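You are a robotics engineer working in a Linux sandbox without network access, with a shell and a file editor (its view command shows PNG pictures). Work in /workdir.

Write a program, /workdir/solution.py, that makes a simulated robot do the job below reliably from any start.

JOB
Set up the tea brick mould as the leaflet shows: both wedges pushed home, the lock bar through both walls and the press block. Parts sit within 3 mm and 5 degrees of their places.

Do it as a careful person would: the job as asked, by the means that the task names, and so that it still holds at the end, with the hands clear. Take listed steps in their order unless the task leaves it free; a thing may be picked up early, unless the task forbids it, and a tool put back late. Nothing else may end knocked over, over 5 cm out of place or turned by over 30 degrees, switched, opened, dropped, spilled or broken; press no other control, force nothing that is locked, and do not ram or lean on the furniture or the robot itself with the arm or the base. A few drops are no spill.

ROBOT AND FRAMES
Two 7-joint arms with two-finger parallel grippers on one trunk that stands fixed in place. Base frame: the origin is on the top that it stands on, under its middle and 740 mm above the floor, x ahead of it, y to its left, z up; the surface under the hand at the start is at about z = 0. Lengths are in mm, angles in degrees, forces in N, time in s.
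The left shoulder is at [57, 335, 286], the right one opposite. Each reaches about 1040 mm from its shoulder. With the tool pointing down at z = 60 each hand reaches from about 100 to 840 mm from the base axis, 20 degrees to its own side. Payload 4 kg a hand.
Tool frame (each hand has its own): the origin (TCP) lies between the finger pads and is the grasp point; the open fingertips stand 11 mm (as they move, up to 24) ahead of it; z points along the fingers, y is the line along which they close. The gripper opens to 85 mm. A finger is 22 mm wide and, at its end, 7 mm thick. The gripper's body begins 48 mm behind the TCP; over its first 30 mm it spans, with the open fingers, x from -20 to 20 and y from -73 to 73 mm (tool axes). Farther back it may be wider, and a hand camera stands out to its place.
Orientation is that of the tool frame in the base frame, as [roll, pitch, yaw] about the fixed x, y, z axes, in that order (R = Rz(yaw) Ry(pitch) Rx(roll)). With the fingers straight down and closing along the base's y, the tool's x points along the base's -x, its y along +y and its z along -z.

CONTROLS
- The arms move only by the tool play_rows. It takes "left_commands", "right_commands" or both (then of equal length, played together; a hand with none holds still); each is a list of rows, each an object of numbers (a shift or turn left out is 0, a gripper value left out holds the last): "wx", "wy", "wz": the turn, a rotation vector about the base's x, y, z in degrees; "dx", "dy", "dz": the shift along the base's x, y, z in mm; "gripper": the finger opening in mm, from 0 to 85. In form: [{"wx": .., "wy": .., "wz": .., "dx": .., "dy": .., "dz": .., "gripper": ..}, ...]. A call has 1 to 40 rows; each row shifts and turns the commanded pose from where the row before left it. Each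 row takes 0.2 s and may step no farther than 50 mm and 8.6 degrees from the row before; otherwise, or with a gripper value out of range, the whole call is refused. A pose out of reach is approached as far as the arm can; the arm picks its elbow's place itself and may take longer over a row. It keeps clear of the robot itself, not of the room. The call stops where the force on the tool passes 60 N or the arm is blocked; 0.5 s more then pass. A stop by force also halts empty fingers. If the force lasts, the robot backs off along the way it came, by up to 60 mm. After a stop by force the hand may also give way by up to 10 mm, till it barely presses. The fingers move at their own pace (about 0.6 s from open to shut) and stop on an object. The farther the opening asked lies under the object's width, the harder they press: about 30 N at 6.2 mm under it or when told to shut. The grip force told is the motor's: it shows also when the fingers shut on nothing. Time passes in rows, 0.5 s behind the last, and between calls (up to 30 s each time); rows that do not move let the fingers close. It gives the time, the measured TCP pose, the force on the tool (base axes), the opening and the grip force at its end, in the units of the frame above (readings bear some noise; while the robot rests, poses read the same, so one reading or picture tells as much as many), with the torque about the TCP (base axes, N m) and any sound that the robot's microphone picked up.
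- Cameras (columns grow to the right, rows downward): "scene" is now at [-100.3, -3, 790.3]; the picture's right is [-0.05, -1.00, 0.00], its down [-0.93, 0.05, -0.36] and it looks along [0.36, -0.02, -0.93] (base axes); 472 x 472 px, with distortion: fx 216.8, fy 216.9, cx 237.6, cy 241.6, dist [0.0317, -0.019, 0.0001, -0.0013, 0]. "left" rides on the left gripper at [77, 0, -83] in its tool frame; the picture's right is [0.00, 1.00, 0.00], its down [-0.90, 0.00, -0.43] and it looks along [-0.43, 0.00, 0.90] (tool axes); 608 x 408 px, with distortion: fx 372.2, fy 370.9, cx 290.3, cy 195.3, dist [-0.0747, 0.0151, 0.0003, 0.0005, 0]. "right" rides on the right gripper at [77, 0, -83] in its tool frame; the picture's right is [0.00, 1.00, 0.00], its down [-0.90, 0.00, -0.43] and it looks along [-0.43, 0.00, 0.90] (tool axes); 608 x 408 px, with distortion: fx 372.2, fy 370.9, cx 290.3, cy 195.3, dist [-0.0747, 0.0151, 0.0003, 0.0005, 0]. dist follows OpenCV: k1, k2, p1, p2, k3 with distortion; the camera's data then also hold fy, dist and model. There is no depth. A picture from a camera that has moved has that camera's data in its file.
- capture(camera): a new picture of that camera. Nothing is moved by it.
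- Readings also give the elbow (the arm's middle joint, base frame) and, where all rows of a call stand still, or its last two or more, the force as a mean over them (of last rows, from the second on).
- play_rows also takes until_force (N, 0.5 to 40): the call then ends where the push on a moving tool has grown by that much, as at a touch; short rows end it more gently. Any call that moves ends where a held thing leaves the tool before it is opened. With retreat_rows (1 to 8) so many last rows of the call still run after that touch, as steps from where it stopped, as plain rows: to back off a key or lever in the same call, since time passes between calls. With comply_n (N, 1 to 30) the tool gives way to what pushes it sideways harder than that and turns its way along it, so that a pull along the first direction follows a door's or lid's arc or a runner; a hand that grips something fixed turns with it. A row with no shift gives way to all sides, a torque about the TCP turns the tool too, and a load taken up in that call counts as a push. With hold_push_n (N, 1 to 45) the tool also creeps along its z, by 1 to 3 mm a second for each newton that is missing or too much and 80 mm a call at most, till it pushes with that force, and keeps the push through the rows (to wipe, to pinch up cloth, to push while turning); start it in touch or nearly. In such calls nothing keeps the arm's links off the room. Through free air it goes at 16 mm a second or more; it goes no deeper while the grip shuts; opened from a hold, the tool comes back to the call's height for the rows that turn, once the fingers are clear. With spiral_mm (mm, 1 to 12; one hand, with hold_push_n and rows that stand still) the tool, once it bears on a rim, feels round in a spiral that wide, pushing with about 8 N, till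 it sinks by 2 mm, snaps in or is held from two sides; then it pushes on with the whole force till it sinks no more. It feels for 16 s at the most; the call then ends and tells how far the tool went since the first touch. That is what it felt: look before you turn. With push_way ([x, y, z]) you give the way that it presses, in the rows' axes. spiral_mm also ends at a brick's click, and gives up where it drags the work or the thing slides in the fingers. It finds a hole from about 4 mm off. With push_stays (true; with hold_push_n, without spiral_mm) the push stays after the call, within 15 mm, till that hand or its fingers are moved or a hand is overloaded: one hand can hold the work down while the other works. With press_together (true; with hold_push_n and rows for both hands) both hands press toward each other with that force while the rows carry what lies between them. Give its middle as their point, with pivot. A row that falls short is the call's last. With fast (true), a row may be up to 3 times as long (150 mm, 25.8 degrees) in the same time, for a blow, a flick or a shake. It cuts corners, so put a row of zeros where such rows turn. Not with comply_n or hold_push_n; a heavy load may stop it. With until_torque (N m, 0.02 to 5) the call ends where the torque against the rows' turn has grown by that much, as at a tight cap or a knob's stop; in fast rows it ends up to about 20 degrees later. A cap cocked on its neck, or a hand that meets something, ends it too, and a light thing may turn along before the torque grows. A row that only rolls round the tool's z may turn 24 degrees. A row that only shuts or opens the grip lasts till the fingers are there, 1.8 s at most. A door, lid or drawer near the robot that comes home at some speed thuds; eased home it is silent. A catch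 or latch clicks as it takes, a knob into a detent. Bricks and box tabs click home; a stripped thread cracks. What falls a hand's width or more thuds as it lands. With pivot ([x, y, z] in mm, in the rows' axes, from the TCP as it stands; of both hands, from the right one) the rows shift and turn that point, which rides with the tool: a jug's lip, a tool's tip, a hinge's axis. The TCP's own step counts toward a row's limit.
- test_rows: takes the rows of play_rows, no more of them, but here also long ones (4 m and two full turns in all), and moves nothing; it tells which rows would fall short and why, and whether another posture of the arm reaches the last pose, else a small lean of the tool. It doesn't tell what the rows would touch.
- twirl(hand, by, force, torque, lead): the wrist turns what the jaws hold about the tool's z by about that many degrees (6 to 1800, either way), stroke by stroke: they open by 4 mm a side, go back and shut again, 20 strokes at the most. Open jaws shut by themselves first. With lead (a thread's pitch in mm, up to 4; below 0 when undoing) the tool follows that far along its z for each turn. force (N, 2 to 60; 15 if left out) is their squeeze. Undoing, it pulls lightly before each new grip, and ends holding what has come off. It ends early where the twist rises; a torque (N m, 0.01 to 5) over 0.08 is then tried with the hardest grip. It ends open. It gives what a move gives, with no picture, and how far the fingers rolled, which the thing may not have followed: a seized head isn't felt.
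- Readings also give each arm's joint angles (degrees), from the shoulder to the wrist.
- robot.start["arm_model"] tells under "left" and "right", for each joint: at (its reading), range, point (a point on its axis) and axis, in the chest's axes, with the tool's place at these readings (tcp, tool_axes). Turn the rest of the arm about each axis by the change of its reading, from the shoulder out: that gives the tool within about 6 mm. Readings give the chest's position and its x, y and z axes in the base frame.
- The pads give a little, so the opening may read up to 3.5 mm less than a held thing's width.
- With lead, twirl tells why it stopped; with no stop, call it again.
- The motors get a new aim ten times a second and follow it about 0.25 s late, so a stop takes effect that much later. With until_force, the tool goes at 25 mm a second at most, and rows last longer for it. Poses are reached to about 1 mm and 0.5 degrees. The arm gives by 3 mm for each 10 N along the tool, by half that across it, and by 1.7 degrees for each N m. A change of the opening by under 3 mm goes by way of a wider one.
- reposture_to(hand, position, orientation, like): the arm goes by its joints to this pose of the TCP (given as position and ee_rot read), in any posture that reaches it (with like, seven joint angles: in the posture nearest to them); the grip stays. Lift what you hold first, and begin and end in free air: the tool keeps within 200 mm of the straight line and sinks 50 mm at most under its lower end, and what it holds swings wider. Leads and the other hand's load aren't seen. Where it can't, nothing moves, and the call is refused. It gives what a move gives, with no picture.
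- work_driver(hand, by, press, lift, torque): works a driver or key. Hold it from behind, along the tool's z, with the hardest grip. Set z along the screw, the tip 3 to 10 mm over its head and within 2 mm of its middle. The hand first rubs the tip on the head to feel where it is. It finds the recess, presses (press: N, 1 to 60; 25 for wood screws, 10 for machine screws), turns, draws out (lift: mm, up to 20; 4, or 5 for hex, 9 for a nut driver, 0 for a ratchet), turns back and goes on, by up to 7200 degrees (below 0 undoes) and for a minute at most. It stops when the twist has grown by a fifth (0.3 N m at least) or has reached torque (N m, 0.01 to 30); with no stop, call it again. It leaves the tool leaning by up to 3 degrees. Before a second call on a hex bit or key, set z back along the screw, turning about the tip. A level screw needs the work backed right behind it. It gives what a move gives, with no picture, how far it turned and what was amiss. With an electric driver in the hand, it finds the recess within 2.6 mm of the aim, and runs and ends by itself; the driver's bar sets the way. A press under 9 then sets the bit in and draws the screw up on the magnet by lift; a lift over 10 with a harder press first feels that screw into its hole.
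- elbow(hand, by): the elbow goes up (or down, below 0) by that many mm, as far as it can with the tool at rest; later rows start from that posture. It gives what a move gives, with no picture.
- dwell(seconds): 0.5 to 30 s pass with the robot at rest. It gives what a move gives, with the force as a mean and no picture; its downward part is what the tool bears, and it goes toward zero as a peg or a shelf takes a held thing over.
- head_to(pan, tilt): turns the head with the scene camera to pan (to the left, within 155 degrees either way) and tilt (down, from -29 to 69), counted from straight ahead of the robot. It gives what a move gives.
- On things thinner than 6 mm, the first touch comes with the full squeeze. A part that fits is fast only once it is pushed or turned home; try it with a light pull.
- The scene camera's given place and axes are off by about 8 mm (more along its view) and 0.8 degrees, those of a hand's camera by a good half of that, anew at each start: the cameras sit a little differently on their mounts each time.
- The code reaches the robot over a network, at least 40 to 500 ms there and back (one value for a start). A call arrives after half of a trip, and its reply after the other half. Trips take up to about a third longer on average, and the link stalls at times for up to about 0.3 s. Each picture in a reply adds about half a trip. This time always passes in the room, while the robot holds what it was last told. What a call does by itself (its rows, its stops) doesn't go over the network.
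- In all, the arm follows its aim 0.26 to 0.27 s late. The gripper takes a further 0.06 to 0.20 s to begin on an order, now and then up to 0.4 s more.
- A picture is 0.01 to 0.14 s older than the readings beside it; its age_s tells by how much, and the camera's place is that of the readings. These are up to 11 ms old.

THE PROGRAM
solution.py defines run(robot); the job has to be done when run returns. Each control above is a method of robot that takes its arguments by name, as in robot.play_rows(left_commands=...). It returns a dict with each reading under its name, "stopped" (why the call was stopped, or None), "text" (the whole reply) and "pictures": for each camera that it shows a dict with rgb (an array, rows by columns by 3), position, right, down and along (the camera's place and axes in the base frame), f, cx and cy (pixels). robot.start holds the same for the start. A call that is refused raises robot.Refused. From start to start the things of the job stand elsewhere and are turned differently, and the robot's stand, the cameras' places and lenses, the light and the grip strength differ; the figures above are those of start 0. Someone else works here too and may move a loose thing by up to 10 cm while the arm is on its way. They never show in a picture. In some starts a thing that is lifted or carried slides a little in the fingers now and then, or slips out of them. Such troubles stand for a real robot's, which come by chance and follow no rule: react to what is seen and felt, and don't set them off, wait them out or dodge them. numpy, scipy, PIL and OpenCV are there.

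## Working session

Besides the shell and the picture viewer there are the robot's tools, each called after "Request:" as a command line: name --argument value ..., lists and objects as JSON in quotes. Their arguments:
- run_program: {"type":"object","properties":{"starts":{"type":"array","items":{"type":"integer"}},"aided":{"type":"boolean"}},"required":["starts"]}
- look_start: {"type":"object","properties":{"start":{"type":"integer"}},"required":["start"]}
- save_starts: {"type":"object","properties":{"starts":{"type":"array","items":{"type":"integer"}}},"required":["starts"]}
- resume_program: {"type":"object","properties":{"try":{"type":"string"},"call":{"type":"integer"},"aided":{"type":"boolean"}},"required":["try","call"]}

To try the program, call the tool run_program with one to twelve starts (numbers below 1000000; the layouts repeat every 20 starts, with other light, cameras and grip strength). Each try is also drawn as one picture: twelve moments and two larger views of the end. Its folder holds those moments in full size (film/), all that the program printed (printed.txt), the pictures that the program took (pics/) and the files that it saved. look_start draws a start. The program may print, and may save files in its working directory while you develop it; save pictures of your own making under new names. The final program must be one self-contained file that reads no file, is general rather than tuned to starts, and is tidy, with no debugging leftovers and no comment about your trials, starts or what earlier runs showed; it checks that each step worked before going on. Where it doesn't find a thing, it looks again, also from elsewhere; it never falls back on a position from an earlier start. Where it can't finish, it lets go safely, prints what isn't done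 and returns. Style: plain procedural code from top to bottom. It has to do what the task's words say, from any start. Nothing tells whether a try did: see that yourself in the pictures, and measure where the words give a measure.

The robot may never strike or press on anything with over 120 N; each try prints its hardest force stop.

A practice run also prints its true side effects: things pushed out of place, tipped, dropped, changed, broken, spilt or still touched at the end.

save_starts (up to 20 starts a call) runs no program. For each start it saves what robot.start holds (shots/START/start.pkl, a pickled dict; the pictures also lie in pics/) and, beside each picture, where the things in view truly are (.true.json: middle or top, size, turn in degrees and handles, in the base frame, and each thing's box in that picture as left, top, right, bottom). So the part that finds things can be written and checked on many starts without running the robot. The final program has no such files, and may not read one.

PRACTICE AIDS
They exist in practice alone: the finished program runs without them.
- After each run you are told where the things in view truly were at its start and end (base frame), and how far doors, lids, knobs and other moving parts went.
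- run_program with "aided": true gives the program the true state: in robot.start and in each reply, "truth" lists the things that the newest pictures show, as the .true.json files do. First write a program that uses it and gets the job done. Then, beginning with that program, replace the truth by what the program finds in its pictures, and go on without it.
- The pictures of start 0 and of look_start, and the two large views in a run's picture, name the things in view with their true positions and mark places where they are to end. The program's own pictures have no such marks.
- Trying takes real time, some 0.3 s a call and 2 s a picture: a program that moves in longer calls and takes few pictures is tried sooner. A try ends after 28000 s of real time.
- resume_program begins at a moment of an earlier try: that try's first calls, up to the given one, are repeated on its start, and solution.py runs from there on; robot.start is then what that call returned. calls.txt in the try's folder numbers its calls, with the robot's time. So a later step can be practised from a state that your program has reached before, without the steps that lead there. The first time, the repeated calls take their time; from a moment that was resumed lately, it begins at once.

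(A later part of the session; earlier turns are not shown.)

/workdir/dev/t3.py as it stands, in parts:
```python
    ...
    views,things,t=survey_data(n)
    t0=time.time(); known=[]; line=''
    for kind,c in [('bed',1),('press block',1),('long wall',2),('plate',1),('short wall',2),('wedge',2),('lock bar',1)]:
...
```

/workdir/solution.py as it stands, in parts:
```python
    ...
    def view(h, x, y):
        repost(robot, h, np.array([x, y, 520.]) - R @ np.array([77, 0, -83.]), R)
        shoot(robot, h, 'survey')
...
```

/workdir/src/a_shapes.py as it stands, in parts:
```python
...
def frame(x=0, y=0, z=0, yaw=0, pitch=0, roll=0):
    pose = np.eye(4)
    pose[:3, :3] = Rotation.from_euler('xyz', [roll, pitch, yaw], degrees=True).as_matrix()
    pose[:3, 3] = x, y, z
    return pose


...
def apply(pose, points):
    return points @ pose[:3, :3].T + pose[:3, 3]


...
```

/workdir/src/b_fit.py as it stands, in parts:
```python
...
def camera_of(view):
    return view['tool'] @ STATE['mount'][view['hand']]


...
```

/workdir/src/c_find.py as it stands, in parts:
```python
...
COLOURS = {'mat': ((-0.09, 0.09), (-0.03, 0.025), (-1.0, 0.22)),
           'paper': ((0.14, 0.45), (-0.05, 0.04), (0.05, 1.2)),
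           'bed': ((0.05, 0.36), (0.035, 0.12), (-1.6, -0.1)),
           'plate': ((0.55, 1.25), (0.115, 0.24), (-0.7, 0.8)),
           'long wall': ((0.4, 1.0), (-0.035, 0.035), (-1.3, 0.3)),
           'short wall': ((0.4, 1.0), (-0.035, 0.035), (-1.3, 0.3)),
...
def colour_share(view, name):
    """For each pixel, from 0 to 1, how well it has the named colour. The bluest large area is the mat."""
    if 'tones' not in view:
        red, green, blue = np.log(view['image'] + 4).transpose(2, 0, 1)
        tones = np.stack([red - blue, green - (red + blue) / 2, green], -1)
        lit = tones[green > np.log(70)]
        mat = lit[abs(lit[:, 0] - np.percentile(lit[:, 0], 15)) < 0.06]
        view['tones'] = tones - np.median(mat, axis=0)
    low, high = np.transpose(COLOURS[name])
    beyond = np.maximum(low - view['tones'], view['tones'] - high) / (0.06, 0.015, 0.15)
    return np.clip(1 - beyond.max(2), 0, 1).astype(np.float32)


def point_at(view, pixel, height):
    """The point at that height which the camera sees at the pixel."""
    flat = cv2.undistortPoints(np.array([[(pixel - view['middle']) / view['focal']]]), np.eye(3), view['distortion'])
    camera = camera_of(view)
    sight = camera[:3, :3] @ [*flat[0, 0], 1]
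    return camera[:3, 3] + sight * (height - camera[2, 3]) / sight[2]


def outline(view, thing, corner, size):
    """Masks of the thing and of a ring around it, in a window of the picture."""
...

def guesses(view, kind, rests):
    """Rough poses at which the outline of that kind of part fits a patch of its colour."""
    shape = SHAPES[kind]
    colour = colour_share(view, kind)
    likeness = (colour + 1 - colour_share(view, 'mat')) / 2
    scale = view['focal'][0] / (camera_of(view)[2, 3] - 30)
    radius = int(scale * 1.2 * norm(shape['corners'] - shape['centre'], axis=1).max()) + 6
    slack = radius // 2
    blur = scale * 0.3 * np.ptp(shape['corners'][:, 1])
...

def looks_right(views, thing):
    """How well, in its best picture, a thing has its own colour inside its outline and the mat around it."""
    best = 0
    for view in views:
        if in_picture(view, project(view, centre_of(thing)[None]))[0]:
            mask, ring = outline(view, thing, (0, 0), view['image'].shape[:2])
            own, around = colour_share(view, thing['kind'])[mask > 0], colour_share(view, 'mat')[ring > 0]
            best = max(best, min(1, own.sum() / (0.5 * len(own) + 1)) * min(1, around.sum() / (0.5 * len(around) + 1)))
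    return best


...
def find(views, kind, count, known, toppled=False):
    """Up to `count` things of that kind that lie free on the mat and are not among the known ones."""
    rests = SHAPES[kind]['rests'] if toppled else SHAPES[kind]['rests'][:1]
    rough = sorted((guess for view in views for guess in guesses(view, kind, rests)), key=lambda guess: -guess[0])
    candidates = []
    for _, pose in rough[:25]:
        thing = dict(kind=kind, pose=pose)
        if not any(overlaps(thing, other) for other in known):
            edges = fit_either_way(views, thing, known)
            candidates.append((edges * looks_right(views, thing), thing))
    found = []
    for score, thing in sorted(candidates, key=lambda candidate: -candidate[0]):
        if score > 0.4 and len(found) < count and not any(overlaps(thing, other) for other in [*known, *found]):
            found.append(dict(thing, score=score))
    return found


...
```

View /workdir/pics/maps.png

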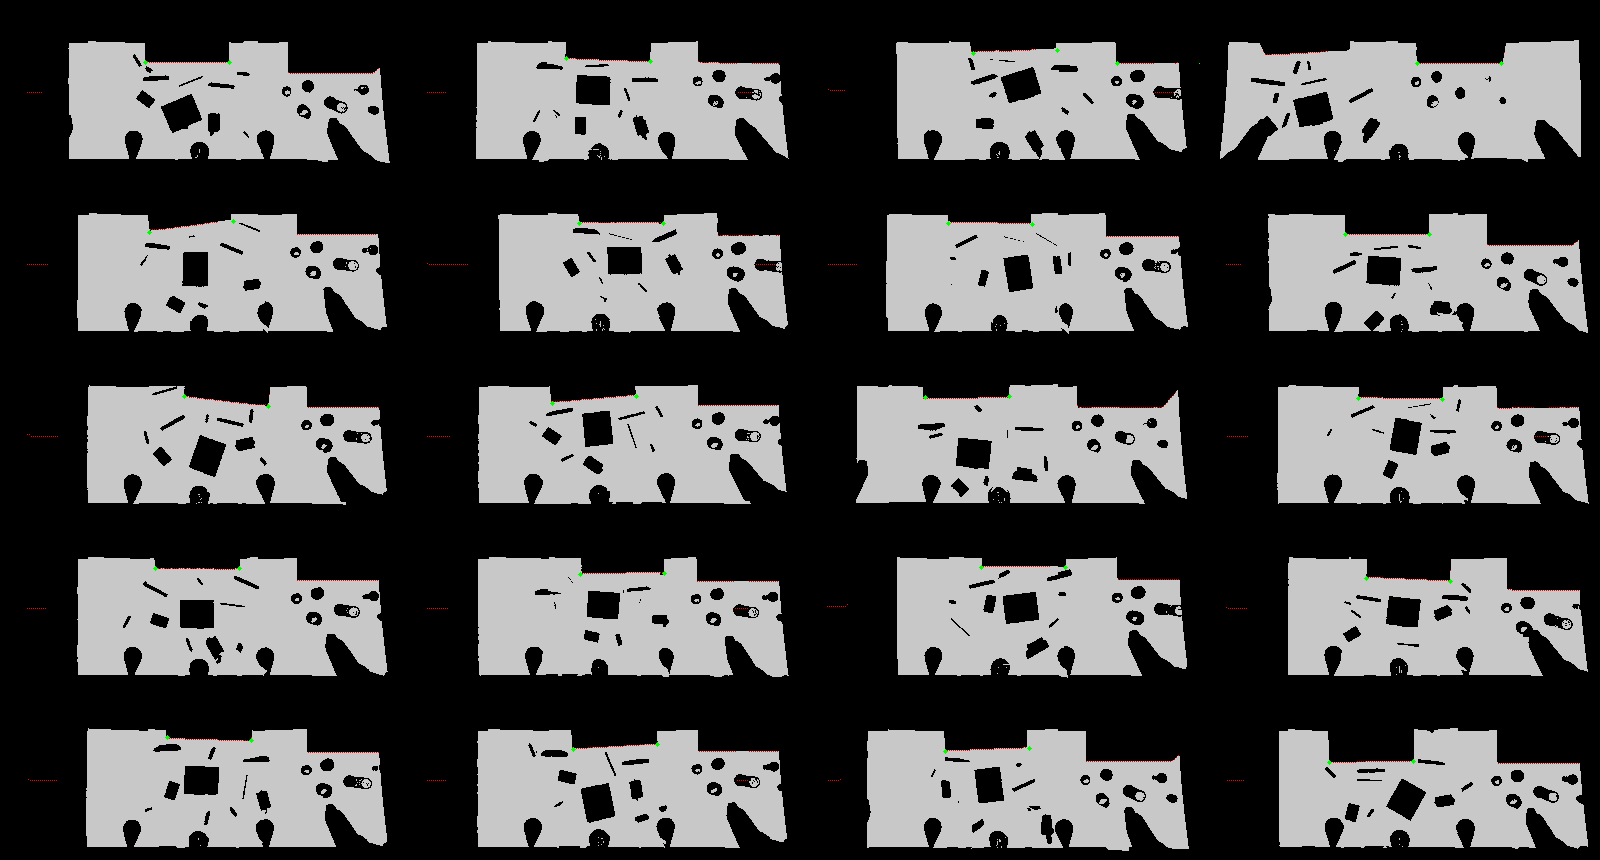

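```bash
cd /workdir && python - <<'E'
p='/workdir/src/c_find.py'; s=open(p).read()
s=s.replace('''            own, around = colour_share(view, thing['kind'])[mask > 0], colour_share(view, 'mat')[ring > 0]
            best = max(best, min(1, own.sum() / (0.5 * len(own) + 1)) * min(1, around.sum() / (0.5 * len(around) + 1)))
''','''            own, around = (colour_share(view, name)[area > 0].sum() / (area.sum() + 1)
                           for name, area in ((thing['kind'], mask), ('mat', ring)))
            best = max(best, min(1, own / 0.5) * min(1, around / 0.7) ** 2)
''')
s=s.replace('''    low, high = np.transpose(COLOURS[name])
    beyond = np.maximum(low - view['tones'], view['tones'] - high) / (0.06, 0.015, 0.15)
    return np.clip(1 - beyond.max(2), 0, 1).astype(np.float32)
''','''    if name not in view:
        low, high = np.transpose(COLOURS[name])
        beyond = np.maximum(low - view['tones'], view['tones'] - high) / (0.06, 0.015, 0.15)
        view[name] = np.clip(1 - beyond.max(2), 0, 1).astype(np.float32)
    return view[name]
''')
open(p,'w').write(s)
p='/workdir/dev/t3.py'; s=open(p).read()
s=s.replace("    t0=time.time(); known","    STATE['mount']=pickle.load(open('dev/survey_fit.pkl','rb'))[n][0]\n    t0=time.time(); known")
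open(p,'w').write(s)
E
export OMP_NUM_THREADS=1 OPENBLAS_NUM_THREADS=1
(python dev/t3.py 0 1 2 3 4 5 6 7 8 9 > /tmp/a.txt &  python dev/t3.py 10 11 12 13 14 15 16 17 18 19 > /tmp/b.txt; wait); cat /tmp/a.txt /tmp/b.txt; python -m cProfile -s tottime dev/t3.py 0 | head -22 | cut -c1-130
```

```text
0 16  be 0.89 pr 0.80 lo 0.84 lo 0.68(e10 a-0) pl 0.88 sh 0.93 sh 0.84 we 0.88 we 0.86 lo 0.82 lo 0.41(e737 a-51)
1 15  be 0.80 pr 0.89 lo 0.76 lo 0.59(e10 a180) pl 0.87 sh 0.89 sh 0.89 we 0.87 we 0.87 lo 0.68 lo 0.45(e751 a-15)
2 14  be 0.78 pr 0.81 lo 0.85 lo 0.58(e10 a-0) pl 0.78 sh 0.87 sh 0.84 we 0.90 we 0.86 lo 0.63
3 13  be 0.86 pr 0.87 lo 0.86 lo 0.81(e7 a-180) MISSING plate sh 0.89 sh 0.88 we 0.89 we 0.89 lo 0.87 lo 0.41(e197 a-9)
4 15  be 0.83 pr 0.81 lo 0.84 lo 0.74(e0 a180) pl 0.89 sh 0.90 sh 0.86 we 0.89 we 0.86 lo 0.85 lo 0.45(e515 a16)
5 13  be 0.81 pr 0.84 lo 0.81 lo 0.54(e23 a-180) pl 0.90 sh 0.92 sh 0.87 we 0.90 we 0.82 lo 0.79
6 14  be 0.78 pr 0.88 lo 0.83 lo 0.59(e10 a180) pl 0.81 sh 0.91 sh 0.85 we 0.93 we 0.82 lo 0.76 lo 0.45(e85 a13)
7 14  be 0.83 pr 0.87 lo 0.91 lo 0.88 pl 0.81 sh 0.89 sh 0.83 we 0.92 we 0.89 lo 0.87 lo 0.43(e760 a-24)
8 15  be 0.83 pr 0.83 lo 0.82 lo 0.77 pl 0.88 sh 0.90 sh 0.89 we 0.87 we 0.86 lo 0.78 lo 0.47(e1006 a-23)
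9 16  be 0.84 pr 0.86 lo 0.84 lo 0.62(e13 a0) pl 0.91 sh 0.91 sh 0.89 we 0.91 we 0.91 lo 0.94
10 17  be 0.82 pr 0.88 lo 0.89 lo 0.68 pl 0.80 sh 0.89 sh 0.86 we 0.86 we 0.84 lo 0.87
11 15  be 0.82 pr 0.84 lo 0.85 lo 0.61(e10 a-179) pl 0.76 sh 0.90 sh 0.88 we 0.87 we 0.81 lo 0.73
12 16  be 0.79 pr 0.84 lo 0.87 lo 0.81 pl 0.88 sh 0.91 sh 0.89 we 0.88 we 0.86 lo 0.90 lo 0.44(e572 a2)
13 15  be 0.80 pr 0.76 lo 0.67(e12 a180) lo 0.67 pl 0.75 sh 0.90 sh 0.82 we 0.81 we 0.74 lo 0.66
14 14  be 0.82 pr 0.89 lo 0.65(e12 a-0) lo 0.63(e10 a180) pl 0.87 sh 0.87 sh 0.78 we 0.94 we 0.84 lo 0.85 lo 0.48(e1043 a33)
15 14  be 0.80 pr 0.82 lo 0.82 lo 0.70(e10 a0) pl 0.87 sh 0.90 sh 0.84 we 0.89 we 0.82 lo 0.89 lo 0.41(e737 a-17)
16 15  be 0.82 pr 0.80 lo 0.62(e12 a-0) lo 0.60(e13 a0) pl 0.90 sh 0.89 sh 0.88 we 0.92 we 0.91 lo 0.86 lo 0.49(e566 a-88)
17 15  be 0.86 pr 0.87 lo 0.69(e13 a-1) lo 0.62(e13 a-0) pl 0.89 sh 0.86 MISSING short wall we 0.86 we 0.82 lo 0.89 lo 0.42(e688 a63)
18 14  be 0.84 pr 0.79 lo 0.84 lo 0.63(e10 a-0) pl 0.83 sh 0.95 sh 0.86 we 0.86 we 0.84 lo 0.93
19 17  be 0.79 pr 0.79 lo 0.86 lo 0.82 pl 0.88 sh 0.87 sh 0.76 we 0.87 we 0.47(e13 a51) lo 0.85
0 16  be 0.89 pr 0.80 lo 0.84 lo 0.68(e10 a-0) pl 0.88 sh 0.93 sh 0.84 we 0.88 we 0.86 lo 0.82 lo 0.41(e737 a-51)
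         4294242 function calls (4279614 primitive calls) in 17.043 seconds

   Ordered by: internal time

   ncalls  tottime  percall  cumtime  percall filename:lineno(function)
     5760    7.033    0.001    7.033    0.001 {matchTemplate}
    93594    0.931    0.000    0.931    0.000 {method 'reduce' of 'numpy.ufunc' objects}
    17244    0.715    0.000    1.493    0.000 b_fit.py:20(project)
     7547    0.644    0.000    1.108    0.000 b_fit.py:41(hidden)
     4466    0.572    0.000    0.572    0.000 {remap}
       60    0.485    0.008    0.485    0.008 {GaussianBlur}
     1486    0.460    0.000    1.325    0.001 b_fit.py:75(nearest_edges)
       28    0.395    0.014   10.202    0.364 c_find.py:49(guesses)
      524    0.372    0.001    0.776    0.001 c_find.py:17(colour_share)
    65076    0.322    0.000    0.322    0.000 a_shapes.py:53(apply)
    18186    0.280    0.000    0.893    0.000 numeric.py:1556(cross)
    33563    0.269    0.000    0.577    0.000 _linalg.py:557(inv)
      122    0.247    0.002    4.686    0.038 b_fit.py:101(fit)
     5875    0.232    0.000    0.341    0.000 a_shapes.py:26(frame)
     2440    0.219    0.000    3.388    0.001 b_fit.py:58(visible_edges)
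   109127    0.216    0.000    0.339    0.000 numeric.py:1420(normalize_axis_tuple)
```

```bash
cd /workdir && python - <<'E'
p='/workdir/src/c_find.py'; s=open(p).read()
a=s.index('def guesses('); b=s.index('def looks_right(')
s=s[:a]+'''def best_outline(view, likeness, kind, rest, pixel, yaws):
    """Near the pixel, the yaw and pixel at which the outline of a resting part fits best, and how well."""
    shape = SHAPES[kind]
    place = point_at(view, pixel, apply(rest, shape['centre'])[2])
    scale = view['focal'][0] / (camera_of(view)[2, 3] - 60)
    radius = int(scale * 1.1 * norm(shape['corners'] - shape['centre'], axis=1).max()) + 6
    slack = radius // 3
    u, v = np.clip(pixel, 0, np.array(likeness.shape[::-1]) - 1)
    window = np.pad(likeness, radius + slack)[v:, u:][:2 * (radius + slack) + 1, :2 * (radius + slack) + 1]
    results = []
    for yaw in yaws:
        thing = dict(kind=kind, pose=frame(*place[:2], 0, yaw) @ rest)
        mask, ring = outline(view, thing, pixel - radius, (2 * radius + 1,) * 2)
        pattern = (mask / (mask.sum() + 1) - 0.7 * ring / (ring.sum() + 1)).astype(np.float32)
        _, score, _, shift = cv2.minMaxLoc(cv2.matchTemplate(window, pattern, cv2.TM_CCORR))
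        results.append((score, yaw, np.add((u - slack, v - slack), shift)))
    return max(results, key=lambda result: result[0])


def guesses(view, kind, rests, known):
    """Rough poses, with their merit, at which that kind of part may lie on a patch of its colour."""
    shape = SHAPES[kind]
    colour = colour_share(view, kind).copy()
    likeness = (colour + 1 - colour_share(view, 'mat')) / 2
    for thing in known:
        colour[outline(view, thing, (0, 0), colour.shape)[0] > 0] = 0
    patches = (cv2.GaussianBlur(colour, (0, 0), 3 if kind == 'bed' else 1.2) > 0.45).astype(np.uint8)
    _, _, stats, middles = cv2.connectedComponentsWithStats(patches)
    size = np.sort(np.ptp(shape['corners'], axis=0)) * view['focal'][0] / camera_of(view)[2, 3]
    fitting = (stats[:, 4] > 0.35 * size[0] * size[2]) & (stats[:, 2:4].max(1) < 2.5 * norm(size))
    found = []
    for middle, rest in itertools.product(middles[1:][fitting[1:]], rests):
        score, yaw, pixel = best_outline(view, likeness, kind, rest, middle.astype(int), range(0, 360, 12))
        if score > 0.35:
            score, yaw, pixel = best_outline(view, likeness, kind, rest, pixel, range(yaw - 9, yaw + 10, 3))
            x, y, _ = point_at(view, pixel, apply(rest, shape['centre'])[2])
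            found.append((score, frame(x, y, 0, yaw) @ rest))
    return found


'''+s[b:]
s=s.replace("guesses(view, kind, rests)), key","guesses(view, kind, rests, known)), key")
open(p,'w').write(s)
E
export OMP_NUM_THREADS=1 OPENBLAS_NUM_THREADS=1
(python dev/t3.py 0 1 2 3 4 5 6 7 8 9 > /tmp/a.txt &  python dev/t3.py 10 11 12 13 14 15 16 17 18 19 > /tmp/b.txt; wait); cat /tmp/a.txt /tmp/b.txt
```

```text
0 10  be 0.89 pr 0.80 lo 0.84 lo 0.82 pl 0.88 sh 0.93 sh 0.84 we 0.87 we 0.86 lo 0.82 lo 0.41(e730 a-51)
1 11  be 0.80 pr 0.89 lo 0.83 lo 0.76 pl 0.87 sh 0.89 sh 0.89 we 0.87 we 0.87 lo 0.74
2 10  be 0.78 pr 0.81 lo 0.85 lo 0.82 pl 0.78 sh 0.87 sh 0.84 we 0.90 we 0.86 lo 0.69 lo 0.53(e580 a-86)
3 7  be 0.86 pr 0.87 lo 0.95 lo 0.86 MISSING plate sh 0.89 sh 0.88 we 0.89 we 0.89 lo 0.87
4 10  be 0.83 pr 0.81 lo 0.85 lo 0.84 pl 0.89 sh 0.90 sh 0.86 we 0.89 we 0.86 lo 0.86 lo 0.47(e148 a29)
5 11  be 0.81 pr 0.84 lo 0.81 lo 0.81 pl 0.90 sh 0.92 sh 0.87 we 0.90 we 0.83 lo 0.79 lo 0.42(e166 a15)
6 11  be 0.78 pr 0.88 lo 0.83 lo 0.81 lo 0.43(e110 a153) pl 0.81 sh 0.91 sh 0.85 we 0.93 we 0.83 lo 0.79 lo 0.46(e85 a13)
7 10  be 0.83 pr 0.87 lo 0.91 lo 0.88 pl 0.81 sh 0.89 sh 0.83 we 0.92 we 0.89 lo 0.87 lo 0.42(e767 a-33)
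8 10  be 0.83 pr 0.83 lo 0.82 lo 0.78 lo 0.41(e417 a102) pl 0.88 sh 0.90 sh 0.89 we 0.87 we 0.86 lo 0.78 lo 0.46(e994 a-23)
9 12  be 0.84 pr 0.86 lo 0.85 lo 0.84 pl 0.91 sh 0.91 sh 0.89 we 0.91 we 0.91 lo 0.94 lo 0.44(e578 a60)
10 9  be 0.82 pr 0.88 lo 0.89 lo 0.68 pl 0.80 sh 0.89 sh 0.86 we 0.86 we 0.84 lo 0.87
11 11  be 0.82 pr 0.84 lo 0.85 lo 0.79 pl 0.76 sh 0.90 sh 0.88 we 0.87 we 0.81 lo 0.74 lo 0.43(e655 a-15)
12 11  be 0.79 pr 0.84 lo 0.87 lo 0.81 pl 0.88 sh 0.91 sh 0.89 we 0.88 we 0.86 lo 0.90 lo 0.42(e188 a7)
13 9  be 0.80 pr 0.76 lo 0.84 lo 0.79 pl 0.75 sh 0.90 sh 0.81 we 0.81 we 0.74 lo 0.72
14 11  be 0.82 pr 0.89 lo 0.85 lo 0.84 pl 0.87 sh 0.87 sh 0.78 we 0.94 we 0.84 lo 0.85 lo 0.41(e1057 a41)
15 12  be 0.80 pr 0.82 lo 0.87 lo 0.82 pl 0.87 sh 0.90 sh 0.84 we 0.89 we 0.82 lo 0.89 lo 0.40(e748 a-10)
16 11  be 0.82 pr 0.80 lo 0.84 lo 0.82 pl 0.90 sh 0.89 sh 0.88 we 0.92 we 0.91 lo 0.86 lo 0.48(e556 a88)
17 11  be 0.86 pr 0.87 lo 0.86 lo 0.83 pl 0.89 sh 0.94 sh 0.87 we 0.86 we 0.82 lo 0.89 lo 0.44(e690 a55)
18 12  be 0.84 pr 0.78 lo 0.84 lo 0.84 pl 0.83 sh 0.95 sh 0.87 we 0.86 we 0.84 lo 0.93 lo 0.44(e861 a65)
19 11  be 0.79 pr 0.79 lo 0.86 lo 0.82 pl 0.88 sh 0.87 sh 0.76 we 0.87 we 0.48(e13 a49) lo 0.90
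```

```bash
cd /workdir && python - <<'E'
import pickle,cv2,numpy as np
S=pickle.load(open('runs/005_start1/shots.pkl','rb'))
a=S[35]['pic']['rgb'][::-1,::-1,::-1]; print(S[35]['pic']['position'],S[35]['pic']['along'])
import glob
print(glob.glob('runs/009_start4/film/*'))
b=cv2.imread(sorted(glob.glob('runs/009_start4/film/*'))[-1]); print(b.shape)
b=cv2.resize(b,None,fx=408/b.shape[0],fy=408/b.shape[0])
cv2.imwrite('pics/m0.png',np.hstack([a,b]))
E
```

```text
[3.304e+02 1.000e-01 2.759e+02] [-0.8239  0.0018 -0.5668]
['runs/009_start4/film/10_34s.png', 'runs/009_start4/film/04_15s.png', 'runs/009_start4/film/07_21s.png', 'runs/009_start4/film/00_0s.png', 'runs/009_start4/film/09_34s.png', 'runs/009_start4/film/06_21s.png', 'runs/009_start4/film/03_14s.png', 'runs/009_start4/film/01_8s.png', 'runs/009_start4/film/02_8s.png', 'runs/009_start4/film/08_28s.png', 'runs/009_start4/film/05_15s.png', 'runs/009_start4/film/11_34s.png']
(400, 640, 3)
```

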